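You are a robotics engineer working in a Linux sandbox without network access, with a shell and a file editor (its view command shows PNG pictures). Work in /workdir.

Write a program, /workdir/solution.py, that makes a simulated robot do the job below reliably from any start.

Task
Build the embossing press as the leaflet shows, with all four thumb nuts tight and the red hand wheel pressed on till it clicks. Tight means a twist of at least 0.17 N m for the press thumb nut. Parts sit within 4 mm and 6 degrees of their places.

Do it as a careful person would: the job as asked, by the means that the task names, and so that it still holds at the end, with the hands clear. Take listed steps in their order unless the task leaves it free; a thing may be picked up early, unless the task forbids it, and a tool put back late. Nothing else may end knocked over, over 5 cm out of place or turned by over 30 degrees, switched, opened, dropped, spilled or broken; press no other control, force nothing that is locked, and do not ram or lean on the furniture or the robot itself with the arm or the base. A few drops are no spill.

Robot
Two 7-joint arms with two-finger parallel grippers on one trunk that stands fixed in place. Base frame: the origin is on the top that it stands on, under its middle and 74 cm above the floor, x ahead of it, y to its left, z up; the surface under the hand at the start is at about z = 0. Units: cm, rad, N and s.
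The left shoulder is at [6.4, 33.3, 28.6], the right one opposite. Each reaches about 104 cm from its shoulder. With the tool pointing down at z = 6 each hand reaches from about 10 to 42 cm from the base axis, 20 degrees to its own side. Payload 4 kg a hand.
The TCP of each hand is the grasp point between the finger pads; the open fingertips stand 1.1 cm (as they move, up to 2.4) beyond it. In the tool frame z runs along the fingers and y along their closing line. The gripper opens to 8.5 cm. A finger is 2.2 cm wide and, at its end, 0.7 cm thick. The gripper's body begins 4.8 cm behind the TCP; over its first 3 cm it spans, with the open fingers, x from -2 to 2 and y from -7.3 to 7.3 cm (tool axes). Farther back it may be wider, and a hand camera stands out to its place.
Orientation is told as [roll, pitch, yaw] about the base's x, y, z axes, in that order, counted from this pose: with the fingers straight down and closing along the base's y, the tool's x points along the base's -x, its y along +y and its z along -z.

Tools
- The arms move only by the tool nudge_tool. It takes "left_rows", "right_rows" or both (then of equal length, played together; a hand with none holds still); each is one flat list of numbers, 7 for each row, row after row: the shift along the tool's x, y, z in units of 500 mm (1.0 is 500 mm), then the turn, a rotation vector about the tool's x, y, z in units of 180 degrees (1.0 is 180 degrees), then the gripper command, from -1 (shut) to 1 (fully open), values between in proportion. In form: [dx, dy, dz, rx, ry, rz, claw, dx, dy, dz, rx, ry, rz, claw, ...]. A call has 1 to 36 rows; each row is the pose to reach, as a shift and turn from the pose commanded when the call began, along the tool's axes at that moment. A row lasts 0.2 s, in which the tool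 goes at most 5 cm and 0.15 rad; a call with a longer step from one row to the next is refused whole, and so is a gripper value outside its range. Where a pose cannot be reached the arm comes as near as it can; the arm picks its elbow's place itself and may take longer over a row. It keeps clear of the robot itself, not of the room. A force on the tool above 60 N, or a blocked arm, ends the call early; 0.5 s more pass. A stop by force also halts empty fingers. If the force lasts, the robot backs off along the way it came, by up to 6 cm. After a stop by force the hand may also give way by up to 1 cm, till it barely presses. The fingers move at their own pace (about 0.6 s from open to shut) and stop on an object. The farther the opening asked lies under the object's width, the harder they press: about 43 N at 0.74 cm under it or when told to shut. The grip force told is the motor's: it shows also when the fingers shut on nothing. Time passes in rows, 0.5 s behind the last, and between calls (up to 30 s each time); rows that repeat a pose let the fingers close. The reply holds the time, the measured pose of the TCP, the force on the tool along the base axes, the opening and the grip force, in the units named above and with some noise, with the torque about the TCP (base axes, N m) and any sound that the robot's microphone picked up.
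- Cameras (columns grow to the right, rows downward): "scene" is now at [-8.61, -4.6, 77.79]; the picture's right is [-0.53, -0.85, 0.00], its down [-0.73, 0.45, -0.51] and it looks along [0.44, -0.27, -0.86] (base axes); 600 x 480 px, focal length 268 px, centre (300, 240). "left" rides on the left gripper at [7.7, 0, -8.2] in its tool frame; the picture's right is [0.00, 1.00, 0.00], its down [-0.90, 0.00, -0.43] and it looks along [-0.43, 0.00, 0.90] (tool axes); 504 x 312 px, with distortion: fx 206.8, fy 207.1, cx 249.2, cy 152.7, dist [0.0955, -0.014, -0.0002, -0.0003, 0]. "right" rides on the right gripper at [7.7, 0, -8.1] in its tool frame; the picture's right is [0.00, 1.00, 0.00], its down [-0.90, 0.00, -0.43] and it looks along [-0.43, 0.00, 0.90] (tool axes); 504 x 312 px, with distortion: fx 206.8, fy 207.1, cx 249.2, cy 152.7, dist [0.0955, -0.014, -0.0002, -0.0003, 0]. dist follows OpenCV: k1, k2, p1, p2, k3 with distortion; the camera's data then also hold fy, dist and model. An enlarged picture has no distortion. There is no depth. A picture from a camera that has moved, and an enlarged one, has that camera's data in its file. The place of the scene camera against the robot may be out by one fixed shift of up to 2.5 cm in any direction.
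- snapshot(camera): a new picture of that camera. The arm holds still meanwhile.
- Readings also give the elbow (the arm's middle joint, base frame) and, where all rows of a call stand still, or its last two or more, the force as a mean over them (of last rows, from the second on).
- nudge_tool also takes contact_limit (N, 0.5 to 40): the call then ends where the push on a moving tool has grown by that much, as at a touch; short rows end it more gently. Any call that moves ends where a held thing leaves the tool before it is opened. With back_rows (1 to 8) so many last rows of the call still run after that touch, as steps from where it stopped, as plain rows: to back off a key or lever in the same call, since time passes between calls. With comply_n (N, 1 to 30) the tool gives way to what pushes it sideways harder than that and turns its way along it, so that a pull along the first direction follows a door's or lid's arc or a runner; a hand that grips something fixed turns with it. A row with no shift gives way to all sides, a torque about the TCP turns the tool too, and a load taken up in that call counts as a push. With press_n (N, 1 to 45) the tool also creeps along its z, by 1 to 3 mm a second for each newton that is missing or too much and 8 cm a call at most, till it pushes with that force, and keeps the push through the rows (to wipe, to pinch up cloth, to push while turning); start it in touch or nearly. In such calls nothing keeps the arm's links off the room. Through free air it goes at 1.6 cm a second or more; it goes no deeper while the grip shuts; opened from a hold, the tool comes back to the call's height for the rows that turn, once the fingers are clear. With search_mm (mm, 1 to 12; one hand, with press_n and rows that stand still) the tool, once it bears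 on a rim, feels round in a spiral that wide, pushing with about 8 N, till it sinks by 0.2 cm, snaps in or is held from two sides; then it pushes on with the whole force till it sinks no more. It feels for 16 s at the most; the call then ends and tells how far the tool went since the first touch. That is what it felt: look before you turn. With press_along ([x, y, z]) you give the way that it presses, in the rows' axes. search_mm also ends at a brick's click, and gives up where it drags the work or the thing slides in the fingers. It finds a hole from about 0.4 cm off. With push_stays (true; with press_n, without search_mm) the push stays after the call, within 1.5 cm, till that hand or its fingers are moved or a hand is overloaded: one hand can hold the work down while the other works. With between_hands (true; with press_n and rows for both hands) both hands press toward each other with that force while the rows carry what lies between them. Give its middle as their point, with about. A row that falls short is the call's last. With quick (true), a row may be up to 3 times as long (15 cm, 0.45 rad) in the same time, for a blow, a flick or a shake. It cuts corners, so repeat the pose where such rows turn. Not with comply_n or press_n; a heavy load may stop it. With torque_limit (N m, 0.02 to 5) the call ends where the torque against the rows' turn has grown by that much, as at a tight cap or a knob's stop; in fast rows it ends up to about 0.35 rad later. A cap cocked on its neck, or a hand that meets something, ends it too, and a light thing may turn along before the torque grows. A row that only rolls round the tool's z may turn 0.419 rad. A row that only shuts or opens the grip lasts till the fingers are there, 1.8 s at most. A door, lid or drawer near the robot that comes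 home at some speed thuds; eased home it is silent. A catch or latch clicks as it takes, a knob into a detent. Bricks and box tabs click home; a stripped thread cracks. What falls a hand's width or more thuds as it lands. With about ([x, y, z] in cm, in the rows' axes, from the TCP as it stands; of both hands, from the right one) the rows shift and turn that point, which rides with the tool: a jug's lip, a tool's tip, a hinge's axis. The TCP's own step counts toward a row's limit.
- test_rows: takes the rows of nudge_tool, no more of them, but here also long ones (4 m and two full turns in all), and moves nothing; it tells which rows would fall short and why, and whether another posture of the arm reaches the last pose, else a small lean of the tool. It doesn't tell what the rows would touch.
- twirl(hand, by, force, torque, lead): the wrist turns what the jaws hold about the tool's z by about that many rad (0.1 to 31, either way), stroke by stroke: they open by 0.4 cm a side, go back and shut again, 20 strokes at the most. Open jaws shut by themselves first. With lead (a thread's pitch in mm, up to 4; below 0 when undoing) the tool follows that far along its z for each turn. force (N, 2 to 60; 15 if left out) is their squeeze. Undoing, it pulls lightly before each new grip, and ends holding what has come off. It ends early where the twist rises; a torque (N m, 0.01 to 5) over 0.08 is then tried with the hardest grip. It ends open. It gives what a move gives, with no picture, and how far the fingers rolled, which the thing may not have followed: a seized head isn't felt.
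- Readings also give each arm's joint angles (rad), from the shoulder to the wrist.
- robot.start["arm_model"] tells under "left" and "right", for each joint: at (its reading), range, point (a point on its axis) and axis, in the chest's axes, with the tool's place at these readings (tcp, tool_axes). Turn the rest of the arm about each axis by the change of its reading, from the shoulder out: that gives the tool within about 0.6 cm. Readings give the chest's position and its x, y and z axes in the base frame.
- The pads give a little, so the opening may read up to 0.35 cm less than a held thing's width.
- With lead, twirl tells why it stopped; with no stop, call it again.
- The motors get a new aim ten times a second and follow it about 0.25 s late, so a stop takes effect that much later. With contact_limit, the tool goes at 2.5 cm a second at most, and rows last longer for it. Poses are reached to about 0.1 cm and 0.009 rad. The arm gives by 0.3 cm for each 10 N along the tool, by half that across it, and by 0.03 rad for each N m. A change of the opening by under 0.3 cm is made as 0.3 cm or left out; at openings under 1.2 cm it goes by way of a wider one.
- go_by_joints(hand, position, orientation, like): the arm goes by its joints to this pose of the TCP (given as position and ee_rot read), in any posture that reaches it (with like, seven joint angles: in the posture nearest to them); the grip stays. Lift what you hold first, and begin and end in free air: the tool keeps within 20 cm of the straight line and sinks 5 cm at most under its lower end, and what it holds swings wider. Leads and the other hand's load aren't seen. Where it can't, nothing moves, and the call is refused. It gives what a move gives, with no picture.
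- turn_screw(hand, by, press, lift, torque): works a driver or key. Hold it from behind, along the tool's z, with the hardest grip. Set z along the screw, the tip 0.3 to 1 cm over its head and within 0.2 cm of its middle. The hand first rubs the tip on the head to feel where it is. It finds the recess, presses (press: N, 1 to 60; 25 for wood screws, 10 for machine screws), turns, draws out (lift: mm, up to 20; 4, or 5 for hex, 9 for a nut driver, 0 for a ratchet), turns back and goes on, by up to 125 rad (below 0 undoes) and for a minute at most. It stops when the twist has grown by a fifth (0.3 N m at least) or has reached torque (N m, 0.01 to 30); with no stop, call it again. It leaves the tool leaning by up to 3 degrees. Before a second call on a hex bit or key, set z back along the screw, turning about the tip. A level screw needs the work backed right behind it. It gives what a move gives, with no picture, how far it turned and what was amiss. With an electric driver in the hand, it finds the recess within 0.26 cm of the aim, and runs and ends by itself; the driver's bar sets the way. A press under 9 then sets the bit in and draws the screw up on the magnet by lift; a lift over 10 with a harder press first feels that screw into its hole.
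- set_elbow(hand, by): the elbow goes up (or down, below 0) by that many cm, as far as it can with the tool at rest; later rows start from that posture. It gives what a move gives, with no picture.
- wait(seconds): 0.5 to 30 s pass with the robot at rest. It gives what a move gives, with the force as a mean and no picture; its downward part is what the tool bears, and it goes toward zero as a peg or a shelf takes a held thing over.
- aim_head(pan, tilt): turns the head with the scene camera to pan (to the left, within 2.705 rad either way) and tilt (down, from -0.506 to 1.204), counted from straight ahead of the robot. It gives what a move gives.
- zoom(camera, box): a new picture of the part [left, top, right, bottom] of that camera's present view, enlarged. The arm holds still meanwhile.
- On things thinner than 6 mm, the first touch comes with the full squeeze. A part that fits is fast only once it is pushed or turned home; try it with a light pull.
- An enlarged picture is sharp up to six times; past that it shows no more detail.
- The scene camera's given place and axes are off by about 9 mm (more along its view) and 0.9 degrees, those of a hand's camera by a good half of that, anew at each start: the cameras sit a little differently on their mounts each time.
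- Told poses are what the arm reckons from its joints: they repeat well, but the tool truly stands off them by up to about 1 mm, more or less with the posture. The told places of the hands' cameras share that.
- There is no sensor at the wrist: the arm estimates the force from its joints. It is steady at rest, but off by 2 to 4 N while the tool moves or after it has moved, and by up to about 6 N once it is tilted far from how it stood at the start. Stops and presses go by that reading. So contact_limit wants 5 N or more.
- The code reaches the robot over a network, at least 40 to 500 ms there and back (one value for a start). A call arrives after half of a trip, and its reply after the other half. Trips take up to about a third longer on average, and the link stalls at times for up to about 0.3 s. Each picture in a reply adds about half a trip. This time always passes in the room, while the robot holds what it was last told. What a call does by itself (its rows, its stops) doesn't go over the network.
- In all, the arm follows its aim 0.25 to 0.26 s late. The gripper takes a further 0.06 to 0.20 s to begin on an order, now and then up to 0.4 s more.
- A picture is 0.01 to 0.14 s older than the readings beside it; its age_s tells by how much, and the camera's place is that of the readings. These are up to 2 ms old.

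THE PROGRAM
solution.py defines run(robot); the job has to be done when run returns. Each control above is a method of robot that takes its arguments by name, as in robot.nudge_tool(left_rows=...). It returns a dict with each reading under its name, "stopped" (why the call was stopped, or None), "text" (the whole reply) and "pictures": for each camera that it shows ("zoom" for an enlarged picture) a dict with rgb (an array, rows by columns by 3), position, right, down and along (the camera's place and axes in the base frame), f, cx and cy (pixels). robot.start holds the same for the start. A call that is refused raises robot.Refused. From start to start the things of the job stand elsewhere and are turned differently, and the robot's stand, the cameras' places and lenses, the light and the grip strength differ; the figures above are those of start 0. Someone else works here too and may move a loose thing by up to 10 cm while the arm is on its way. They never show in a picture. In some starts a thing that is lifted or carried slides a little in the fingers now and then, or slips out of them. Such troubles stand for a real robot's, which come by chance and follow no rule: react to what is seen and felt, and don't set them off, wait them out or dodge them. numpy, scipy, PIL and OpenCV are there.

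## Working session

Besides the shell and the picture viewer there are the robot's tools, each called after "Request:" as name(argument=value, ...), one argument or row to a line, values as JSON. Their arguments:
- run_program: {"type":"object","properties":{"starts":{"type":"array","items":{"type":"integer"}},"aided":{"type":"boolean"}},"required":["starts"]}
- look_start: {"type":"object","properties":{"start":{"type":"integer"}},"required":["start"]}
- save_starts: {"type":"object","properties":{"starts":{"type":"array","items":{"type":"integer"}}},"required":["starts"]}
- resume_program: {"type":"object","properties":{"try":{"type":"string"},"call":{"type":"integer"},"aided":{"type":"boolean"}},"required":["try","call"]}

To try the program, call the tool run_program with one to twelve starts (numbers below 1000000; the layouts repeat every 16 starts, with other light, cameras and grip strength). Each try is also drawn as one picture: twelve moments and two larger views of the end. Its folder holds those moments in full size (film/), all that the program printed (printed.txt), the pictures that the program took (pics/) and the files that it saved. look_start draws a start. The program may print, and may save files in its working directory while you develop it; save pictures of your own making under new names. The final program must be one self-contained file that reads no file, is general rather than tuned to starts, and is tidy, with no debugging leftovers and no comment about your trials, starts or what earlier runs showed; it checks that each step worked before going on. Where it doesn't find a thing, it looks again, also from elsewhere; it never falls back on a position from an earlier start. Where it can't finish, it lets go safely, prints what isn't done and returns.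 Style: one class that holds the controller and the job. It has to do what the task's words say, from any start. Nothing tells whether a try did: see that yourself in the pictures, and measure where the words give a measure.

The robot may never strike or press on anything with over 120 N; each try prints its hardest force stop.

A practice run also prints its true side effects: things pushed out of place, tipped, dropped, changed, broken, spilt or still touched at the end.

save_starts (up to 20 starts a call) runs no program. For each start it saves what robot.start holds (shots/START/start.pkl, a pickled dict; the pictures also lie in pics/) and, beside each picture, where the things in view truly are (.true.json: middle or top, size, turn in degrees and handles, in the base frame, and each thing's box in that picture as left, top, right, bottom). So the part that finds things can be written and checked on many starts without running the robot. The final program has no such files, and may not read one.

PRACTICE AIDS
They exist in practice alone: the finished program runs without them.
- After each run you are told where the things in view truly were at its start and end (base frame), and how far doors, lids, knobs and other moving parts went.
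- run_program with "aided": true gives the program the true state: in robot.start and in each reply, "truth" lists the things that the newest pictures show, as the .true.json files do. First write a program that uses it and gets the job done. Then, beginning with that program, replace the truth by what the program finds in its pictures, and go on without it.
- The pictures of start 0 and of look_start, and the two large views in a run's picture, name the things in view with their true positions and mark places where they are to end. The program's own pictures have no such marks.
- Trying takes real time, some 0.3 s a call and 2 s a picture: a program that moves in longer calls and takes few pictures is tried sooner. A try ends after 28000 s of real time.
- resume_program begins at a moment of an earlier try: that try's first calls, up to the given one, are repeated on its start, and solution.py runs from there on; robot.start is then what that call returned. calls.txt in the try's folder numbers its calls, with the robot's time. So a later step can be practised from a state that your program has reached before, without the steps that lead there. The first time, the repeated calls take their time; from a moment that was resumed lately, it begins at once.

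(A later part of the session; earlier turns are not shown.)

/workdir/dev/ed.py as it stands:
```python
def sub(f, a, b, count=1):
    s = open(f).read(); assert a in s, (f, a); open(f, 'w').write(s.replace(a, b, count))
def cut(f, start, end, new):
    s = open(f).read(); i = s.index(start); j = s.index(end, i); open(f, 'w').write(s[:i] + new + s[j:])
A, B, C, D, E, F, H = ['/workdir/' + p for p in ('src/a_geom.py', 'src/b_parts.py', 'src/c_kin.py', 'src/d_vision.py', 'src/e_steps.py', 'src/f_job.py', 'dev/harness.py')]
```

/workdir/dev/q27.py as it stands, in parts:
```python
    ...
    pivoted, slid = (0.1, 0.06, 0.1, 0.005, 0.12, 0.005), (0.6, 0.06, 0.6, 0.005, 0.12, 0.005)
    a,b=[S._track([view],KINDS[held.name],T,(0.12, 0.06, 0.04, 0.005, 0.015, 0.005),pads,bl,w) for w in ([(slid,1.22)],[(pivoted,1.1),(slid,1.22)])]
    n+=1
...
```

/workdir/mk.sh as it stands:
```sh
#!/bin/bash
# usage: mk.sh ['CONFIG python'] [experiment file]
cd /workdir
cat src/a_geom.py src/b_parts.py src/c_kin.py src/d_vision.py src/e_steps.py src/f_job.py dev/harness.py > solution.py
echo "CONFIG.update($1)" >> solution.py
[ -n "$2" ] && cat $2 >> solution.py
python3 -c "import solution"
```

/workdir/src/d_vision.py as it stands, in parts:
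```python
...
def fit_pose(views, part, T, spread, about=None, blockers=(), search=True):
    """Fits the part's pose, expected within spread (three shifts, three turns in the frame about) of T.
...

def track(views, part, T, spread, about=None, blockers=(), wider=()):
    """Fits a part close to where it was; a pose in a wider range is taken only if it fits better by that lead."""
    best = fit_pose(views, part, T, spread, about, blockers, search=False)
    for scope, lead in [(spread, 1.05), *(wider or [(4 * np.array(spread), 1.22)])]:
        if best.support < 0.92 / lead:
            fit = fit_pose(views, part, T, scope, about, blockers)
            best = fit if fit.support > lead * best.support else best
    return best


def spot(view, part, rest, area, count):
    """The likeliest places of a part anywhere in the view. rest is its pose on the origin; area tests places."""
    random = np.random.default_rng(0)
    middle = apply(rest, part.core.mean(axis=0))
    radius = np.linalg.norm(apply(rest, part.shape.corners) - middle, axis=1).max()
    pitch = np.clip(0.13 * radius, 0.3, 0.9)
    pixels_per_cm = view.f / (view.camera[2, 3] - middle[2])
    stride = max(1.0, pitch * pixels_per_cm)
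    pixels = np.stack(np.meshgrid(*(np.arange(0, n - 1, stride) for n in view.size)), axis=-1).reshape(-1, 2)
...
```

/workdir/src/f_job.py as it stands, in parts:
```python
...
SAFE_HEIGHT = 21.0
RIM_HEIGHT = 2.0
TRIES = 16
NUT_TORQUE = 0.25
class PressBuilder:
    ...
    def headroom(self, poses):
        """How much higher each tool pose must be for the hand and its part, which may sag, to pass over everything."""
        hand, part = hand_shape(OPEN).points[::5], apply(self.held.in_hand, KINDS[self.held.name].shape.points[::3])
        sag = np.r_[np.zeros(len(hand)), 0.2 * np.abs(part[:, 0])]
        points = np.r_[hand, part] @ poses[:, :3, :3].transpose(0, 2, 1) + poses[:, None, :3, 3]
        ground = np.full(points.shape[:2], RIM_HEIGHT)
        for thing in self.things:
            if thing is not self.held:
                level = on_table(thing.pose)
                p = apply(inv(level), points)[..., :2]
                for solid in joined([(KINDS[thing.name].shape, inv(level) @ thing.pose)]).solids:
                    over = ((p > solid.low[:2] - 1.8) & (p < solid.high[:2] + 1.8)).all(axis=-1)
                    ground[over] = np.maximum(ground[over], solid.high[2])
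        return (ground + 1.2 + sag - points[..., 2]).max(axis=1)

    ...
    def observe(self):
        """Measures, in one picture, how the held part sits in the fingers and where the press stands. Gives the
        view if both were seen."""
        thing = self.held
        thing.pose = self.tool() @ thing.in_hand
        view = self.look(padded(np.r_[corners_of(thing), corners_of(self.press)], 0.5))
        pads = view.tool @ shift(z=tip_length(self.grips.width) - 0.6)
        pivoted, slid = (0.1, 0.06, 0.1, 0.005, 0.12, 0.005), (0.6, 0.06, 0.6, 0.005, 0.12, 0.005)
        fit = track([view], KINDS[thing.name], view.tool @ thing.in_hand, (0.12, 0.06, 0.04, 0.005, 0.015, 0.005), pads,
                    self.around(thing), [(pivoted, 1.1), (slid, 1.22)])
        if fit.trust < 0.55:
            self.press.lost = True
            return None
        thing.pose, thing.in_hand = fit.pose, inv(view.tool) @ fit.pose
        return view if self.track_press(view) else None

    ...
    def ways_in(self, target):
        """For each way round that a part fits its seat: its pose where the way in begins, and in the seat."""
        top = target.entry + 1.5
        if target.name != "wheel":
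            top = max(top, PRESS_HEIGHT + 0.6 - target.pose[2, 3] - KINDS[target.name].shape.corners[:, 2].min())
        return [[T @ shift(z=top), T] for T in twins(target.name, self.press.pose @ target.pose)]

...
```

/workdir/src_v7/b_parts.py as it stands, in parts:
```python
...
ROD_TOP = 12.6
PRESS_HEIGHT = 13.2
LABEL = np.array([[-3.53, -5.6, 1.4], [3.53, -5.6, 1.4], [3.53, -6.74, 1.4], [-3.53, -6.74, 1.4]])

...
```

```bash
cd /workdir; cat > dev/p19.py <<'E'
from ed import *
cut(D, "def track(views", "def spot(view", '''def track(views, part, T, spread, about=None, blockers=(), wider=()):
    """Fits a part close to where it was; a pose from a wider range has to fit better by that range's lead."""
    best = fit_pose(views, part, T, spread, about, blockers, search=False)
    mark = best.support
    for scope, lead in [(spread, 1.05), *(wider or [(4 * np.array(spread), 1.23)])]:
        if lead * mark < 0.92:
            fit = fit_pose(views, part, T, scope, about, blockers)
            if fit.support > lead * mark:
                best, mark = fit, fit.support / lead
    return best


''')
sub(F, "[(pivoted, 1.1), (slid, 1.22)]", "[(pivoted, 1.12), (slid, 1.23)]")
E
PYTHONPATH=dev python3 dev/p19.py; ./mk.sh "keep=True"; sed -i 's/\[(pivoted,1.1),(slid,1.22)\]/[(pivoted,1.12),(slid,1.23)]/' dev/q27.py
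(python3 dev/q27.py 0 > dev/o0.txt & python3 dev/q27.py 1 > dev/o1.txt; wait); cat dev/o0.txt dev/o1.txt | sort -k2,2; grep -h "track .*" runs/043_start117/log.txt | grep "^ 278"; grep "^ 30[89]\|^ 31[0-9]" runs/042_start110/log.txt | cut -c1-150
```

```text
164
171
043_start110_0186 bed 0.64 [0.21 0.02 0.01] -> 0.76 [0.09 0.2  0.07]
043_start124_0188 bed 0.23 [ 0.01 -0.   -0.  ] -> 0.27 [0.   0.01 0.36]
045_start124_0188 bed 0.88 [ 0.02 -0.06  0.1 ] -> 0.89 [-0.   -0.04  0.09]
045_start124_0199 bed 0.80 [-0.73  0.01  0.03] -> 0.80 [-0.73  0.01  0.03]
043_start117_0278 block 0.89 [-0.11  0.45  0.  ] -> 0.89 [-0.11  0.45  0.  ]
042_start110_0308 drive roller 0.71 [0.06 0.01 0.  ] -> 0.83 [0.13 0.15 0.  ]
042_start110_0312 drive roller 0.75 [0.01 0.01 0.  ] -> 0.87 [0.02 0.1  0.02]
042_start109_0098 frame 0.81 [-0.02  0.68 -0.  ] -> 0.81 [-0.02  0.68 -0.  ]
042_start109_0189 frame 0.88 [0.03 1.16 0.01] -> 0.88 [0.03 1.16 0.01]
042_start122_0130 frame 0.93 [0.04 0.59 0.  ] -> 0.93 [0.04 0.59 0.  ]
043_start109_0113 frame 0.90 [ 0.03  0.68 -0.  ] -> 0.90 [ 0.03  0.68 -0.  ]
043_start124_0128 frame 0.91 [0.26 0.56 0.  ] -> 0.91 [0.26 0.56 0.  ]
043_start118_0386 top plate 0.90 [ 0.37  0.4  -0.03] -> 0.90 [ 0.37  0.4  -0.03]
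 278  648.8   track block trust 1.05 sup [0.69 0.69 0.89] [-0.11 0.01 0.45 0.  0.  -0. ]
 278  648.8   track press trust 1.16 sup [0.83 0.83] [-0.07 -0.01 -0.02 -0.  0.  0. ]
 308  660.9   track drive roller trust 0.97 sup [0.71 0.71 0.84] [0.06 0.  0.01 0.  0.  0. ]
 308  660.9   track press trust 1.18 sup [0.86 0.86] [-0.03 -0.02 -0.  -0.  -0.  0. ]
 312  665.3   track drive roller trust 1.02 sup [0.75 0.75 0.86] [ 0.01 -0.  0.01 0.  0.  0. ]
 312  665.3   track press trust 1.19 sup [0.87 0.88] [ 0.  -0.01 -0.01 -0.  -0.  0. ]
 316  675.1 lower drive roller True 0 0.15
 319  677.4   track drive roller trust 1.18 sup [0.88] [ 0.02 -0.01 -0.01 0.01 0.  0. ]
 319  677.4 === 9 centre the bed cpu 72
```

```bash
cd /workdir; grep -n "PRESS_HEIGHT" src/*.py; cat > dev/p20.py <<'E'
from ed import *
sub(F, "return (ground + 1.2 + sag - points[..., 2]).max(axis=1)", "return (ground + HEADROOM + sag - points[..., 2]).max(axis=1)")
sub(F, "top = max(top, PRESS_HEIGHT + 0.6 - target", "top = max(top, ROD_TOP + HEADROOM - target")
sub(F, "RIM_HEIGHT = 2.0\n", "RIM_HEIGHT = 1.6\nHEADROOM = 1.8\n")
sub(B, "PRESS_HEIGHT = 13.2\n", "")
E
PYTHONPATH=dev python3 dev/p20.py; grep -n "PRESS_HEIGHT\|RIM_HEIGHT" src/*.py dev/harness.py; ./mk.sh "keep=True,more=2,resume='/workdir/runs/043_start124/state_0174.pkl'"
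```

```text
src/b_parts.py:9:PRESS_HEIGHT = 13.2
src/f_job.py:625:            top = max(top, PRESS_HEIGHT + 0.6 - target.pose[2, 3] - KINDS[target.name].shape.corners[:, 2].min())
src/f_job.py:8:RIM_HEIGHT = 1.6
src/f_job.py:150:        ground = np.full(points.shape[:2], RIM_HEIGHT)
```

Request:
resume_program(
  try="043_start124",
  call=174,
)

```text
start 124: the program ran to its end; ended at 550 s after 75 calls; force stops 0; side effects: none; picture: runs/046_start124/film.png
truly, at the start (base frame, cm): embossing press base middle [24.7, -39.9, 6.3], turned 32.0 degrees; teal side frame middle [19.7, -73.7, 5.0], turned 88.0 degrees; orange pressure block middle [17.6, -60.6, 1.7], turned 88.0 degrees; teal side frame middle [19.9, -68.2, 5.0], turned 88.0 degrees; orange pressure block middle [23.1, -60.8, 1.7], turned 88.0 degrees; steel roller middle [29.4, -66.5, 2.4], turned 104.0 degrees; black drive roller middle [36.9, -66.6, 2.4], turned -101.0 degrees; white press bed middle [31.1, -20.7, 1.9], turned 83.0 degrees; brass star die middle [37.5, -14.2, 1.6], turned 83.0 degrees; teal top plate middle [17.6, -15.7, 2.1], turned 83.0 degrees; press thumb nut middle [17.6, -4.3, 1.3], turned 83.0 degrees; press thumb nut middle [23.3, -5.0, 1.3], turned 83.0 degrees; press thumb nut middle [29.1, -5.8, 1.3], turned 83.0 degrees; press thumb nut middle [34.8, -6.5, 1.3], turned 83.0 degrees; red hand wheel middle [29.1, -12.4, 1.7], turned 83.0 degrees; press bed tray middle [27.5, -13.4, 0.8], turned 83.0 degrees
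truly, at the end (base frame, cm): embossing press base middle [34.4, -41.8, 6.3], turned -107.0 degrees; teal side frame middle [33.2, -45.7, 5.8], turned 73.0 degrees; teal side frame middle [35.6, -37.9, 5.8], turned 73.0 degrees; orange pressure block middle [23.0, -60.8, 1.7], turned 88.0 degrees; steel roller middle [34.5, -41.7, 3.3], turned 163.0 degrees; black drive roller middle [34.1, -42.8, 7.3], turned -17.0 degrees; white press bed middle [34.1, -41.7, 5.3], turned -107.0 degrees; brass star die middle [29.2, -40.2, 5.5], turned 73.0 degrees; teal top plate middle [17.6, -15.7, 2.1], turned 83.0 degrees; press thumb nut middle [17.6, -4.3, 1.3], turned 83.0 degrees; press thumb nut middle [23.3, -5.0, 1.3], turned 83.0 degrees; press thumb nut middle [29.1, -5.8, 1.3], turned 83.0 degrees; press thumb nut middle [34.8, -6.5, 1.3], turned 83.0 degrees; red hand wheel middle [29.1, -12.4, 1.7], turned 83.0 degrees; press roller tray middle [28.4, -66.4, 0.9], turned 88.0 degrees; press bed tray middle [27.5, -13.4, 0.8], turned 83.0 degrees
The press is built.
```

```bash
cd /workdir/runs; cat 046_start124/log.txt | cut -c1-200
```

```text
 174    0.0 === 6 fit the bed cpu 1
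 178  419.9   recheck bed trust [1.03 0.26 0.56 0.25] score 1.03 [ 0.06 0.09 -0. ]
 184  431.4 take bed 5.60 (5.6) lean 11.63 radial 22.83
 188  445.0   track bed trust 1.02 sup [0.86 0.86] [-0.01 0.08 -0.02 -0.  0.  0. ]
 188  445.0   track press trust 1.13 sup [0.84 0.84] [-0.01 -0.11 -0.02 -0.  -0.  -0. ]
 192  450.4   track bed trust 1.08 sup [0.94] [ 0.  0.02 -0.  -0.  -0.  0. ]
 192  450.4   track press trust 1.17 sup [0.9] [ 0.01 -0.03 -0.01 -0.  -0.  0. ]
 196  456.2 lower bed True 0 0.03
 199  458.5   track bed trust 0.93 sup [0.65 0.8 ] [-0.13 0.04 0.13 -0.  -0.  -0.01]
 199  458.5 === 7 fit the die cpu 4
 203  469.4   recheck die trust [1.01 0.5 ] score 1.01 [-0.04 0.05 -0.01]
 209  480.3 take die 4.80 (4.8) lean 0.29 radial 36.40
 212  488.2   track die trust 0.82 sup [0.78 0.78 0.77] [ 0.05 0.06 0.  0.  -0.  -0. ]
 212  488.2   track press trust 1.10 sup [0.83 0.83] [-0.06 0.16 -0.  -0.  -0.  -0. ]
 212  488.2   track bed trust 1.02 sup [0.87 0.87] [ 0.03 -0.32 0.  0.  0.  -0. ]
 212  488.2   bed at [ 0.03 -0.32]
 216  493.6   track die trust 0.92 sup [0.87 0.87] [ 0.01 0.01 -0.  0.  -0.  -0. ]
 216  493.6   track press trust 1.03 sup [0.74 0.74 0.75] [-0.01 0.01 -0.02 0.  -0.  0. ]
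 216  493.6   track bed trust 1.02 sup [0.87 0.87] [ 0.01 -0.09 0.  0.  0.  -0. ]
 216  493.6   bed at [ 0.04 -0.42]
 220  499.4 lower die True 0 0.20
 223  501.7   track die trust 0.93 sup [0.88] [-0.  0.02 0.02 0.01 0.02 0. ]
 223  501.7 === 8 fit the drive roller cpu 7
 227  510.9   recheck drive roller trust [1.07 0.32 0.98 0.2 ] score 0.98 [-0.01 -0.04 -0. ]
 233  521.9 take drive roller 3.00 (3.0) lean 0.11 radial 46.37
 237  530.3   track drive roller trust 1.10 sup [0.79 0.79 0.81] [ 0.11 0.03 0.02 0.  0.  -0. ]
 237  530.3   track press trust 1.16 sup [0.87 0.87] [ 0.01 -0.07 -0.01 -0.  -0.  0. ]
 241  535.1   track drive roller trust 1.12 sup [0.81 0.84 0.84] [-0.  0.  0.01 0.  0.  -0. ]
 241  535.1   track press trust 1.13 sup [0.86 0.86] [ 0.  0.02 -0.01 -0.  -0.  0. ]
 245  545.6 lower drive roller True 0 -0.03
 248  548.2   track drive roller trust 1.05 sup [0.84 0.83] [-0.1  0.04 -0.05 0.  -0.  -0. ]
 249  550.2 PRINT The press is built.
 249  550.2 end cpu 10 [ 34.45 -41.72  0.  -106.52  0. ]
```

```bash
cd /workdir; cp -r src src_v8; ./mk.sh "keep=True"; df -h . | tail -1
```

```text
/dev/vda        252G  7.6G   74G  10% /
```

Request:
run_program(
  starts=[125,126,127,128,129,130,131,132,133,134,135,136],
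)

```text
start 125: the program ran to its end; ended at 1891 s after 550 calls; force stops 0; side effects: none; picture: runs/047_start125/film.png
truly, at the start (base frame, cm): embossing press base middle [24.3, -38.6, 6.3], turned -90.0 degrees; teal side frame middle [19.3, -71.3, 5.0], turned 83.0 degrees; orange pressure block middle [18.5, -58.1, 1.7], turned 83.0 degrees; teal side frame middle [20.0, -65.9, 5.0], turned 83.0 degrees; orange pressure block middle [23.9, -58.8, 1.7], turned 83.0 degrees; steel roller middle [29.7, -65.0, 2.4], turned 99.0 degrees; black drive roller middle [37.2, -65.9, 2.4], turned -107.0 degrees; white press bed middle [29.8, -19.4, 1.9], turned 76.0 degrees; brass star die middle [36.9, -13.7, 1.6], turned 76.0 degrees; teal top plate middle [17.0, -12.7, 2.1], turned 76.0 degrees; press thumb nut middle [18.4, -1.4, 1.3], turned 76.0 degrees; press thumb nut middle [24.0, -2.8, 1.3], turned 76.0 degrees; press thumb nut middle [29.6, -4.3, 1.3], turned 76.0 degrees; press thumb nut middle [35.2, -5.7, 1.3], turned 76.0 degrees; red hand wheel middle [28.9, -10.9, 1.7], turned 76.0 degrees; press roller tray middle [28.7, -64.9, 0.9], turned 83.0 degrees
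truly, at the end (base frame, cm): embossing press base middle [35.5, -39.5, 6.3], turned -102.0 degrees; teal side frame middle [34.7, -43.5, 5.8], turned 78.0 degrees; orange pressure block middle [34.6, -43.5, 9.0], turned 77.0 degrees; teal side frame middle [36.4, -35.5, 5.8], turned 77.0 degrees; steel roller middle [35.5, -39.5, 3.3], turned -12.0 degrees; white press bed middle [35.5, -39.6, 5.3], turned -103.0 degrees; brass star die middle [30.5, -38.4, 5.5], turned 78.0 degrees; teal top plate middle [35.5, -39.5, 11.6], turned 77.0 degrees; press thumb nut middle [32.1, -43.0, 11.6], turned -46.0 degrees; press thumb nut middle [38.9, -36.1, 11.6], turned -15.0 degrees; press thumb nut middle [37.2, -44.1, 11.6], turned -29.0 degrees; press thumb nut middle [33.9, -35.0, 11.6], turned 12.0 degrees; red hand wheel middle [34.1, -45.9, 7.3], turned 167.0 degrees; press roller tray middle [28.7, -64.9, 0.9], turned 83.0 degrees; press bed tray middle [27.1, -11.7, 0.8], turned 76.0 degrees; iron type holder middle [6.0, -64.0, 1.1], turned 90.0 degrees
Setback: the nut slipped out of the fingers.
Setback: the jaws missed the nut.
Setback: the nut is not where it was.
Setback: the nut is not where it was.
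The press is built.

start 126: the program ran to its end; ended at 1900 s after 514 calls; force stops 0; side effects: none; picture: runs/047_start126/film.png
truly, at the start (base frame, cm): embossing press base middle [23.7, -31.1, 6.3], turned 165.0 degrees; orange pressure block middle [21.9, -54.0, 1.7], turned 97.0 degrees; orange pressure block middle [27.4, -53.3, 1.7], turned 97.0 degrees; steel roller middle [34.5, -58.0, 2.4], turned 112.0 degrees; black drive roller middle [41.9, -57.1, 2.4], turned -93.0 degrees; white press bed middle [39.8, -10.0, 1.9], turned 94.0 degrees; brass star die middle [44.7, -2.3, 1.6], turned 94.0 degrees; teal top plate middle [25.6, -7.7, 2.1], turned 94.0 degrees; press thumb nut middle [23.3, 3.5, 1.3], turned 94.0 degrees; press thumb nut middle [29.0, 3.9, 1.3], turned 94.0 degrees; press thumb nut middle [34.8, 4.3, 1.3], turned 94.0 degrees; press thumb nut middle [40.6, 4.7, 1.3], turned 94.0 degrees; red hand wheel middle [36.2, -2.2, 1.7], turned 94.0 degrees; press bed tray middle [34.8, -3.5, 0.8], turned 94.0 degrees; press roller tray middle [33.5, -58.2, 0.9], turned 97.0 degrees; roller handle middle [11.0, -8.9, 2.5], turned 90.0 degrees
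truly, at the end (base frame, cm): embossing press base middle [35.7, -27.6, 6.3], turned -83.0 degrees; teal side frame middle [36.2, -31.7, 5.8], turned 97.0 degrees; orange pressure block middle [36.2, -31.7, 9.0], turned 97.0 degrees; teal side frame middle [35.2, -23.6, 5.8], turned 97.0 degrees; steel roller middle [35.7, -27.7, 3.3], turned 7.0 degrees; white press bed middle [35.8, -27.6, 5.3], turned -83.0 degrees; brass star die middle [30.8, -28.2, 5.5], turned 97.0 degrees; teal top plate middle [35.7, -27.6, 11.6], turned 97.0 degrees; press thumb nut middle [33.6, -32.0, 11.6], turned 18.0 degrees; press thumb nut middle [32.6, -23.9, 11.6], turned -28.0 degrees; press thumb nut middle [38.8, -31.4, 11.6], turned 18.0 degrees; press thumb nut middle [37.7, -23.2, 11.6], turned 49.0 degrees; red hand wheel middle [36.5, -34.2, 7.3], turned -173.0 degrees; press bed tray middle [34.8, -3.5, 0.8], turned 94.0 degrees; press roller tray middle [33.5, -58.1, 0.9], turned 97.0 degrees; roller handle middle [11.0, -8.9, 2.5], turned 90.0 degrees
The press is built.

start 127: the program ran to its end; ended at 1678 s after 500 calls; force stops 0; side effects: none; picture: runs/047_start127/film.png
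truly, at the start (base frame, cm): embossing press base middle [32.1, -32.0, 6.3], turned -154.0 degrees; teal side frame middle [24.7, -66.9, 5.0], turned 91.0 degrees; orange pressure block middle [22.1, -53.9, 1.7], turned 91.0 degrees; teal side frame middle [24.7, -61.4, 5.0], turned 91.0 degrees; orange pressure block middle [27.6, -53.8, 1.7], turned 91.0 degrees; steel roller middle [34.1, -59.2, 2.4], turned 106.0 degrees; black drive roller middle [41.6, -59.0, 2.4], turned -99.0 degrees; white press bed middle [37.3, -12.3, 1.9], turned 95.0 degrees; brass star die middle [42.1, -4.6, 1.6], turned 95.0 degrees; teal top plate middle [23.0, -10.3, 2.1], turned 95.0 degrees; press thumb nut middle [20.5, 0.8, 1.3], turned 95.0 degrees; press thumb nut middle [26.3, 1.3, 1.3], turned 95.0 degrees; press thumb nut middle [32.0, 1.9, 1.3], turned 95.0 degrees; press thumb nut middle [37.8, 2.4, 1.3], turned 95.0 degrees; red hand wheel middle [33.5, -4.6, 1.7], turned 95.0 degrees; iron type holder middle [11.0, -59.0, 1.1], turned 90.0 degrees
truly, at the end (base frame, cm): embossing press base middle [36.3, -31.9, 6.3], turned -88.0 degrees; teal side frame middle [36.5, -36.0, 5.8], turned 92.0 degrees; orange pressure block middle [36.5, -36.0, 9.0], turned 92.0 degrees; teal side frame middle [36.2, -27.7, 5.8], turned 92.0 degrees; steel roller middle [36.4, -32.0, 3.3], turned -178.0 degrees; white press bed middle [36.4, -31.8, 5.3], turned -88.0 degrees; brass star die middle [31.3, -31.9, 5.5], turned 92.0 degrees; teal top plate middle [36.3, -31.8, 11.6], turned 92.0 degrees; press thumb nut middle [38.8, -27.7, 11.6], turned 10.0 degrees; press thumb nut middle [33.8, -36.0, 11.6], turned 7.0 degrees; press thumb nut middle [33.6, -27.8, 11.6],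 turned 47.0 degrees; press thumb nut middle [39.0, -35.9, 11.6], turned -15.0 degrees; red hand wheel middle [36.5, -38.4, 7.3], turned -178.0 degrees; press roller tray middle [33.2, -59.3, 0.9], turned 91.0 degrees; press bed tray middle [32.2, -6.0, 0.8], turned 95.0 degrees; roller handle middle [11.0, -8.9, 2.5], turned 90.0 degrees
Setback: the nut slipped out of the fingers.
The press is built.

start 128: the program ran to its end; ended at 1820 s after 535 calls; force stops 0; side effects: none; picture: runs/047_start128/film.png
truly, at the start (base frame, cm): embossing press base middle [24.4, -40.5, 6.3], turned 169.0 degrees; teal side frame middle [21.2, -74.0, 5.0], turned 95.0 degrees; orange pressure block middle [17.6, -61.3, 1.7], turned 95.0 degrees; teal side frame middle [20.7, -68.5, 5.0], turned 95.0 degrees; orange pressure block middle [23.1, -60.8, 1.7], turned 95.0 degrees; steel roller middle [30.0, -65.7, 2.4], turned 111.0 degrees; black drive roller middle [37.5, -65.0, 2.4], turned -95.0 degrees; white press bed middle [30.6, -17.4, 1.9], turned 81.0 degrees; brass star die middle [37.1, -11.0, 1.6], turned 81.0 degrees; teal top plate middle [17.3, -12.0, 2.1], turned 81.0 degrees; press thumb nut middle [17.5, -0.6, 1.3], turned 81.0 degrees; press thumb nut middle [23.2, -1.5, 1.3], turned 81.0 degrees; press thumb nut middle [29.0, -2.3, 1.3], turned 81.0 degrees; press thumb nut middle [34.7, -3.2, 1.3], turned 81.0 degrees; red hand wheel middle [28.8, -9.0, 1.7], turned 81.0 degrees; iron type holder middle [6.0, -64.0, 1.1], turned 90.0 degrees
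truly, at the end (base frame, cm): embossing press base middle [35.5, -40.5, 6.3], turned -104.0 degrees; teal side frame middle [34.6, -44.5, 5.8], turned 76.0 degrees; orange pressure block middle [34.6, -44.5, 9.0], turned 76.0 degrees; teal side frame middle [36.5, -36.5, 5.8], turned 76.0 degrees; steel roller middle [35.5, -40.5, 3.3], turned -14.0 degrees; white press bed middle [35.6, -40.5, 5.3], turned -104.0 degrees; brass star die middle [30.7, -39.3, 5.5], turned 76.0 degrees; teal top plate middle [35.5, -40.5, 11.6], turned 77.0 degrees; press thumb nut middle [39.0, -37.1, 11.6], turned -14.0 degrees; press thumb nut middle [32.0, -43.8, 11.6], turned -38.0 degrees; press thumb nut middle [37.1, -45.1, 11.6], turned -11.0 degrees; press thumb nut middle [34.0, -35.9, 11.6], turned 15.0 degrees; red hand wheel middle [33.9, -46.9, 7.3], turned 166.0 degrees; press roller tray middle [29.1, -65.8, 0.9], turned 95.0 degrees; press bed tray middle [27.2, -9.9, 0.8], turned 81.0 degrees; iron type holder middle [6.0, -64.0, 1.1], turned 90.0 degrees
Setback: the jaws missed the nut.
The press is built.

start 129: the program ran to its end; ended at 1838 s after 489 calls; force stops 0; side effects: none; picture: runs/047_start129/film.png
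truly, at the start (base frame, cm): embossing press base middle [24.5, -36.4, 6.3], turned 22.0 degrees; teal side frame middle [21.7, -72.8, 5.0], turned 91.0 degrees; orange pressure block middle [18.9, -59.8, 1.7], turned 91.0 degrees; teal side frame middle [21.6, -67.3, 5.0], turned 91.0 degrees; orange pressure block middle [24.4, -59.7, 1.7], turned 91.0 degrees; steel roller middle [31.0, -65.1, 2.4], turned 107.0 degrees; black drive roller middle [38.5, -64.9, 2.4], turned -99.0 degrees; white press bed middle [28.9, -16.5, 1.9], turned 89.0 degrees; brass star die middle [34.5, -9.3, 1.6], turned 89.0 degrees; teal top plate middle [14.9, -13.0, 2.1], turned 89.0 degrees; press thumb nut middle [13.6, -1.7, 1.3], turned 89.0 degrees; press thumb nut middle [19.4, -1.8, 1.3], turned 89.0 degrees; press thumb nut middle [25.2, -1.9, 1.3], turned 89.0 degrees; press thumb nut middle [31.0, -1.9, 1.3], turned 89.0 degrees; red hand wheel middle [26.0, -8.5, 1.7], turned 89.0 degrees; press roller tray middle [30.0, -65.1, 0.9], turned 91.0 degrees
truly, at the end (base frame, cm): embossing press base middle [35.3, -38.2, 6.3], turned -100.0 degrees; teal side frame middle [34.5, -42.2, 5.8], turned 79.0 degrees; orange pressure block middle [34.5, -42.2, 9.0], turned 79.0 degrees; teal side frame middle [36.0, -34.2, 5.8], turned 80.0 degrees; steel roller middle [35.2, -38.2, 3.3], turned -11.0 degrees; white press bed middle [35.3, -38.2, 5.3], turned -100.0 degrees; brass star die middle [30.3, -37.3, 5.5], turned 80.0 degrees; teal top plate middle [35.3, -38.2, 11.6], turned 80.0 degrees; press thumb nut middle [38.6, -34.6, 11.6], turned 1.0 degrees; press thumb nut middle [32.0, -41.8, 11.6], turned -47.0 degrees; press thumb nut middle [37.1, -42.7, 11.6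], turned 6.0 degrees; press thumb nut middle [33.4, -33.7, 11.6], turned 13.0 degrees; red hand wheel middle [34.1, -44.7, 7.3], turned 169.0 degrees; press roller tray middle [30.0, -65.1, 0.9], turned 91.0 degrees; press bed tray middle [24.5, -9.7, 0.8], turned 89.0 degrees; iron type holder middle [6.0, -64.0, 1.1], turned 90.0 degrees
Setback: the frame slipped out of the fingers.
The press is built.

start 130: the program ran to its end; ended at 1751 s after 495 calls; force stops 0; side effects: none; picture: runs/047_start130/film.png
truly, at the start (base frame, cm): embossing press base middle [27.7, -37.7, 6.3], turned -103.0 degrees; teal side frame middle [19.3, -70.4, 5.0], turned 87.0 degrees; orange pressure block middle [17.6, -57.3, 1.7], turned 87.0 degrees; teal side frame middle [19.6, -64.9, 5.0], turned 87.0 degrees; orange pressure block middle [23.0, -57.6, 1.7], turned 87.0 degrees; steel roller middle [29.2, -63.5, 2.4], turned 102.0 degrees; black drive roller middle [36.7, -63.8, 2.4], turned -103.0 degrees; white press bed middle [33.3, -16.0, 1.9], turned 87.0 degrees; brass star die middle [39.2, -8.9, 1.6], turned 87.0 degrees; teal top plate middle [19.5, -12.1, 2.1], turned 87.0 degrees; press thumb nut middle [18.5, -0.7, 1.3], turned 87.0 degrees; press thumb nut middle [24.3, -1.0, 1.3], turned 87.0 degrees; press thumb nut middle [30.1, -1.2, 1.3], turned 87.0 degrees; press thumb nut middle [35.9, -1.5, 1.3], turned 87.0 degrees; red hand wheel middle [30.7, -7.9, 1.7], turned 87.0 degrees; press bed tray middle [29.2, -9.0, 0.8], turned 87.0 degrees
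truly, at the end (base frame, cm): embossing press base middle [35.7, -37.5, 6.3], turned -99.0 degrees; teal side frame middle [35.1, -41.5, 5.8], turned 81.0 degrees; orange pressure block middle [35.1, -41.5, 9.0], turned 81.0 degrees; teal side frame middle [36.4, -33.4, 5.8], turned 81.0 degrees; steel roller middle [35.7, -37.5, 3.3], turned -9.0 degrees; white press bed middle [35.7, -37.4, 5.3], turned -99.0 degrees; brass star die middle [30.6, -36.7, 5.5], turned 81.0 degrees; teal top plate middle [35.7, -37.5, 11.6], turned 81.0 degrees; press thumb nut middle [38.9, -33.8, 11.6], turned -6.0 degrees; press thumb nut middle [32.5, -41.1, 11.6], turned -17.0 degrees; press thumb nut middle [37.7, -41.9, 11.6], turned 1.0 degrees; press thumb nut middle [33.8, -33.0, 11.6], turned 19.0 degrees; red hand wheel middle [34.8, -44.0, 7.3], turned 171.0 degrees; press roller tray middle [28.3, -63.4, 0.9], turned 87.0 degrees; press bed tray middle [29.2, -9.0, 0.8], turned 87.0 degrees; iron type holder middle [6.0, -64.0, 1.1], turned 90.0 degrees
Setback: the jaws missed the block.
The press is built.

start 131: the program ran to its end; ended at 1739 s after 511 calls; force stops 0; side effects: none; picture: runs/047_start131/film.png
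truly, at the start (base frame, cm): embossing press base middle [26.6, -41.2, 6.3], turned 107.0 degrees; teal side frame middle [21.6, -72.5, 5.0], turned 90.0 degrees; orange pressure block middle [19.0, -59.5, 1.7], turned 90.0 degrees; teal side frame middle [21.5, -67.0, 5.0], turned 90.0 degrees; orange pressure block middle [24.5, -59.5, 1.7], turned 90.0 degrees; steel roller middle [31.0, -65.0, 2.4], turned 106.0 degrees; black drive roller middle [38.5, -64.8, 2.4], turned -100.0 degrees; white press bed middle [32.7, -21.9, 1.9], turned 91.0 degrees; brass star die middle [38.0, -14.5, 1.6], turned 91.0 degrees; teal top plate middle [18.6, -18.9, 2.1], turned 91.0 degrees; press thumb nut middle [16.9, -7.7, 1.3], turned 91.0 degrees; press thumb nut middle [22.7, -7.5, 1.3], turned 91.0 degrees; press thumb nut middle [28.5, -7.4, 1.3], turned 91.0 degrees; press thumb nut middle [34.3, -7.3, 1.3], turned 91.0 degrees; red hand wheel middle [29.5, -14.0, 1.7], turned 91.0 degrees; press roller tray middle [30.0, -65.0, 0.9], turned 90.0 degrees
truly, at the end (base frame, cm): embossing press base middle [35.7, -40.8, 6.3], turned -105.0 degrees; teal side frame middle [34.6, -44.7, 5.8], turned 75.0 degrees; orange pressure block middle [34.6, -44.7, 9.0], turned 75.0 degrees; teal side frame middle [36.8, -36.8, 5.8], turned 75.0 degrees; steel roller middle [35.7, -40.8, 3.3], turned 165.0 degrees; white press bed middle [35.7, -40.7, 5.3], turned -105.0 degrees; brass star die middle [30.8, -39.4, 5.5], turned 75.0 degrees; teal top plate middle [35.6, -40.7, 11.6], turned 75.0 degrees; press thumb nut middle [39.2, -37.5, 11.6], turned -29.0 degrees; press thumb nut middle [32.1, -44.0, 11.6], turned -3.0 degrees; press thumb nut middle [37.1, -45.4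, 11.6], turned 4.0 degrees; press thumb nut middle [34.2, -36.1, 11.6], turned 30.0 degrees; red hand wheel middle [33.9, -47.1, 7.3], turned 165.0 degrees; press roller tray middle [30.1, -65.0, 0.9], turned 90.0 degrees; press bed tray middle [28.0, -15.2, 0.8], turned 91.0 degrees; iron type holder middle [6.0, -64.0, 1.1], turned 90.0 degrees
Setback: the bed slipped out of the fingers.
The press is built.

start 132: the program ran to its end; ended at 1948 s after 539 calls; force stops 0; side effects: none; picture: runs/047_start132/film.png
truly, at the start (base frame, cm): embossing press base middle [43.8, 25.0, 6.3], turned 83.0 degrees; teal side frame middle [12.5, 5.1, 5.0], turned 42.0 degrees; orange pressure block middle [20.5, 15.6, 1.7], turned 42.0 degrees; teal side frame middle [16.6, 8.7, 5.0], turned 42.0 degrees; orange pressure block middle [24.2, 11.5, 1.7], turned 42.0 degrees; steel roller middle [24.4, 3.0, 2.4], turned 57.0 degrees; black drive roller middle [29.4, -2.6, 2.4], turned -148.0 degrees; white press bed middle [61.3, 37.9, 1.9], turned 47.0 degrees; brass star die middle [70.3, 39.5, 1.6], turned 47.0 degrees; teal top plate middle [53.2, 49.8, 2.1], turned 47.0 degrees; press thumb nut middle [59.8, 59.1, 1.3], turned 47.0 degrees; press thumb nut middle [64.1, 55.2, 1.3], turned 47.0 degrees; press thumb nut middle [68.3, 51.2, 1.3], turned 47.0 degrees; press thumb nut middle [72.6, 47.3, 1.3], turned 47.0 degrees; red hand wheel middle [64.5, 45.8, 1.7], turned 47.0 degrees; roller handle middle [43.9, 56.6, 2.5], turned 45.0 degrees
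truly, at the end (base frame, cm): embossing press base middle [43.8, 24.8, 6.3], turned 82.0 degrees; teal side frame middle [44.4, 28.8, 5.8], turned 82.0 degrees; orange pressure block middle [44.4, 28.8, 9.0], turned 82.0 degrees; teal side frame middle [43.3, 20.7, 5.8], turned 82.0 degrees; orange pressure block middle [43.2, 20.7, 9.0], turned 82.0 degrees; steel roller middle [43.9, 24.8, 3.3], turned 172.0 degrees; black drive roller middle [44.0, 25.8, 7.3], turned 172.0 degrees; white press bed middle [43.9, 24.7, 5.3], turned 82.0 degrees; brass star die middle [48.9, 24.1, 5.5], turned -98.0 degrees; teal top plate middle [43.8, 24.8, 11.6], turned 82.0 degrees; press thumb nut middle [40.7, 21.1, 11.6], turned -16.0 degrees; press thumb nut middle [41.8, 29.2, 11.6], turned -8.0 degrees; press thumb nut middle [47.0, 28.5, 11.6], turned 14.0 degrees; press thumb nut middle [45.8, 20.4, 11.6], turned -9.0 degrees; red hand wheel middle [44.7, 31.3, 7.3], turned 172.0 degrees; roller handle middle [43.9, 56.6, 2.5], turned 45.0 degrees
The press is built.

start 133: the program ran to its end; ended at 1914 s after 538 calls; force stops 0; side effects: none; picture: runs/047_start133/film.png
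truly, at the start (base frame, cm): embossing press base middle [23.4, -39.9, 6.3], turned -55.0 degrees; teal side frame middle [21.9, -73.3, 5.0], turned 88.0 degrees; orange pressure block middle [19.9, -60.2, 1.7], turned 88.0 degrees; teal side frame middle [22.1, -67.8, 5.0], turned 88.0 degrees; orange pressure block middle [25.4, -60.4, 1.7], turned 88.0 degrees; steel roller middle [31.7, -66.2, 2.4], turned 103.0 degrees; black drive roller middle [39.2, -66.4, 2.4], turned -102.0 degrees; white press bed middle [29.7, -17.6, 1.9], turned 89.0 degrees; brass star die middle [35.3, -10.4, 1.6], turned 89.0 degrees; teal top plate middle [15.7, -14.2, 2.1], turned 89.0 degrees; press thumb nut middle [14.4, -2.9, 1.3], turned 89.0 degrees; press thumb nut middle [20.2, -2.9, 1.3], turned 89.0 degrees; press thumb nut middle [26.0, -3.0, 1.3], turned 89.0 degrees; press thumb nut middle [31.8, -3.1, 1.3], turned 89.0 degrees; red hand wheel middle [26.8, -9.6, 1.7], turned 89.0 degrees; iron type holder middle [6.0, -64.0, 1.1], turned 90.0 degrees
truly, at the end (base frame, cm): embossing press base middle [35.5, -39.7, 6.3], turned -103.0 degrees; teal side frame middle [34.5, -43.8, 5.8], turned 77.0 degrees; orange pressure block middle [34.6, -43.7, 9.0], turned 77.0 degrees; teal side frame middle [36.4, -35.7, 5.8], turned 77.0 degrees; steel roller middle [35.4, -39.7, 3.3], turned -13.0 degrees; white press bed middle [35.4, -39.7, 5.3], turned -102.0 degrees; brass star die middle [30.4, -38.6, 5.5], turned 77.0 degrees; teal top plate middle [35.6, -39.7, 11.6], turned 77.0 degrees; press thumb nut middle [38.9, -36.3, 11.6], turned -2.0 degrees; press thumb nut middle [32.1, -43.2, 11.6], turned -4.0 degrees; press thumb nut middle [37.1, -44.3,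 11.6], turned -13.0 degrees; press thumb nut middle [33.9, -35.2, 11.6], turned -15.0 degrees; red hand wheel middle [34.0, -46.1, 7.3], turned 167.0 degrees; press roller tray middle [30.6, -66.2, 0.9], turned 88.0 degrees; press bed tray middle [25.3, -10.8, 0.8], turned 89.0 degrees; iron type holder middle [6.0, -64.0, 1.1], turned 90.0 degrees
Setback: the bed slipped out of the fingers.
Setback: the jaws missed the nut.
Setback: the fingers met something on the way to the nut.
The press is built.

start 134: the program ran to its end; ended at 1820 s after 512 calls; force stops 0; side effects: none; picture: runs/047_start134/film.png
truly, at the start (base frame, cm): embossing press base middle [27.0, -36.4, 6.3], turned -101.0 degrees; teal side frame middle [22.7, -73.3, 5.0], turned 93.0 degrees; orange pressure block middle [19.6, -60.5, 1.7], turned 93.0 degrees; teal side frame middle [22.4, -67.8, 5.0], turned 93.0 degrees; orange pressure block middle [25.0, -60.2, 1.7], turned 93.0 degrees; steel roller middle [31.8, -65.4, 2.4], turned 108.0 degrees; black drive roller middle [39.3, -64.9, 2.4], turned -97.0 degrees; white press bed middle [33.5, -19.2, 1.9], turned 96.0 degrees; brass star die middle [38.2, -11.4, 1.6], turned 96.0 degrees; teal top plate middle [19.2, -17.3, 2.1], turned 96.0 degrees; press thumb nut middle [16.6, -6.2, 1.3], turned 96.0 degrees; press thumb nut middle [22.4, -5.7, 1.3], turned 96.0 degrees; press thumb nut middle [28.1, -5.1, 1.3], turned 96.0 degrees; press thumb nut middle [33.9, -4.5, 1.3], turned 96.0 degrees; red hand wheel middle [29.7, -11.6, 1.7], turned 96.0 degrees; iron type holder middle [6.0, -64.0, 1.1], turned 90.0 degrees
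truly, at the end (base frame, cm): embossing press base middle [36.1, -36.3, 6.3], turned -96.0 degrees; teal side frame middle [35.7, -40.4, 5.8], turned 84.0 degrees; orange pressure block middle [35.7, -40.4, 9.0], turned 84.0 degrees; teal side frame middle [36.5, -32.2, 5.8], turned 84.0 degrees; steel roller middle [36.1, -36.3, 3.3], turned 175.0 degrees; white press bed middle [35.9, -36.3, 5.3], turned -96.0 degrees; brass star die middle [30.8, -35.8, 5.5], turned 84.0 degrees; teal top plate middle [36.1, -36.4, 11.6], turned 84.0 degrees; press thumb nut middle [39.1, -32.5, 11.6], turned 6.0 degrees; press thumb nut middle [33.1, -40.1, 11.6], turned 2.0 degrees; press thumb nut middle [38.2, -40.7, 11.6], turned 9.0 degrees; press thumb nut middle [33.9, -32.0, 11.6], turned 41.0 degrees; red hand wheel middle [35.4, -42.9, 7.3], turned 174.0 degrees; press bed tray middle [28.3, -12.9, 0.8], turned 96.0 degrees; press roller tray middle [30.8, -65.4, 0.9], turned 93.0 degrees; iron type holder middle [6.0, -64.0, 1.1], turned 90.0 degrees
The press is built.

start 135: the program ran to its end; ended at 1798 s after 551 calls; force stops 0; side effects: none; picture: runs/047_start135/film.png
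truly, at the start (base frame, cm): embossing press base middle [25.4, -37.3, 6.3], turned 154.0 degrees; teal side frame middle [19.9, -70.3, 5.0], turned 90.0 degrees; orange pressure block middle [17.5, -57.3, 1.7], turned 90.0 degrees; teal side frame middle [19.9, -64.8, 5.0], turned 90.0 degrees; orange pressure block middle [23.0, -57.3, 1.7], turned 90.0 degrees; steel roller middle [29.4, -62.8, 2.4], turned 105.0 degrees; black drive roller middle [36.9, -62.8, 2.4], turned -100.0 degrees; white press bed middle [34.4, -16.4, 1.9], turned 89.0 degrees; brass star die middle [40.1, -9.2, 1.6], turned 89.0 degrees; teal top plate middle [20.5, -12.7, 2.1], turned 89.0 degrees; press thumb nut middle [19.3, -1.4, 1.3], turned 89.0 degrees; press thumb nut middle [25.1, -1.6, 1.3], turned 89.0 degrees; press thumb nut middle [30.9, -1.7, 1.3], turned 89.0 degrees; press thumb nut middle [36.7, -1.9, 1.3], turned 89.0 degrees; red hand wheel middle [31.6, -8.3, 1.7], turned 89.0 degrees; press bed tray middle [30.1, -9.5, 0.8], turned 89.0 degrees
truly, at the end (base frame, cm): embossing press base middle [35.4, -38.7, 6.3], turned -101.0 degrees; teal side frame middle [34.6, -42.7, 5.8], turned 79.0 degrees; orange pressure block middle [34.6, -42.7, 9.0], turned 79.0 degrees; teal side frame middle [36.2, -34.6, 5.8], turned 79.0 degrees; steel roller middle [35.4, -38.6, 3.3], turned 169.0 degrees; white press bed middle [35.3, -38.6, 5.3], turned -101.0 degrees; brass star die middle [30.3, -37.6, 5.5], turned 79.0 degrees; teal top plate middle [35.4, -38.7, 11.6], turned 79.0 degrees; press thumb nut middle [38.8, -35.2, 11.6], turned -6.0 degrees; press thumb nut middle [32.0, -42.2, 11.6], turned -16.0 degrees; press thumb nut middle [37.1, -43.2, 11.6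], turned -13.0 degrees; press thumb nut middle [33.7, -34.2, 11.6], turned 21.0 degrees; red hand wheel middle [34.1, -45.1, 7.3], turned 169.0 degrees; press roller tray middle [28.4, -62.8, 0.9], turned 90.0 degrees; press bed tray middle [30.1, -9.5, 0.8], turned 89.0 degrees; iron type holder middle [6.0, -64.0, 1.1], turned 90.0 degrees
Setback: the jaws missed the block.
The press is built.

start 136: the program ran to its end; ended at 1768 s after 537 calls; force stops 0; side effects: none; picture: runs/047_start136/film.png
truly, at the start (base frame, cm): embossing press base middle [29.4, -38.7, 6.3], turned -132.0 degrees; teal side frame middle [20.5, -70.3, 5.0], turned 89.0 degrees; orange pressure block middle [18.4, -57.2, 1.7], turned 89.0 degrees; teal side frame middle [20.7, -64.8, 5.0], turned 89.0 degrees; orange pressure block middle [23.9, -57.4, 1.7], turned 89.0 degrees; steel roller middle [30.2, -63.1, 2.4], turned 104.0 degrees; black drive roller middle [37.7, -63.1, 2.4], turned -101.0 degrees; white press bed middle [35.4, -19.4, 1.9], turned 90.0 degrees; brass star die middle [40.9, -12.1, 1.6], turned 90.0 degrees; teal top plate middle [21.4, -16.2, 2.1], turned 90.0 degrees; press thumb nut middle [19.8, -4.9, 1.3], turned 90.0 degrees; press thumb nut middle [25.6, -4.9, 1.3], turned 90.0 degrees; press thumb nut middle [31.4, -4.8, 1.3], turned 90.0 degrees; press thumb nut middle [37.2, -4.8, 1.3], turned 90.0 degrees; red hand wheel middle [32.4, -11.4, 1.7], turned 90.0 degrees; iron type holder middle [6.0, -64.0, 1.1], turned 90.0 degrees
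truly, at the end (base frame, cm): embossing press base middle [35.5, -39.6, 6.3], turned -103.0 degrees; teal side frame middle [34.5, -43.6, 5.8], turned 77.0 degrees; orange pressure block middle [34.5, -43.6, 9.0], turned 77.0 degrees; teal side frame middle [36.4, -35.6, 5.8], turned 77.0 degrees; steel roller middle [35.4, -39.6, 3.3], turned -13.0 degrees; white press bed middle [35.3, -39.5, 5.3], turned -103.0 degrees; brass star die middle [30.3, -38.3, 5.5], turned 77.0 degrees; teal top plate middle [35.5, -39.6, 11.6], turned 77.0 degrees; press thumb nut middle [39.0, -36.2, 11.6], turned -5.0 degrees; press thumb nut middle [32.0, -43.0, 11.6], turned -10.0 degrees; press thumb nut middle [33.9, -35.0, 11.6], turned 21.0 degrees; press thumb nut middle [37.1, -44.2, 11.6], turned 11.0 degrees; red hand wheel middle [34.0, -46.0, 7.3], turned 167.0 degrees; press roller tray middle [29.2, -63.0, 0.9], turned 89.0 degrees; press bed tray middle [30.9, -12.6, 0.8], turned 90.0 degrees; iron type holder middle [6.0, -64.0, 1.1], turned 90.0 degrees
The press is built.
```

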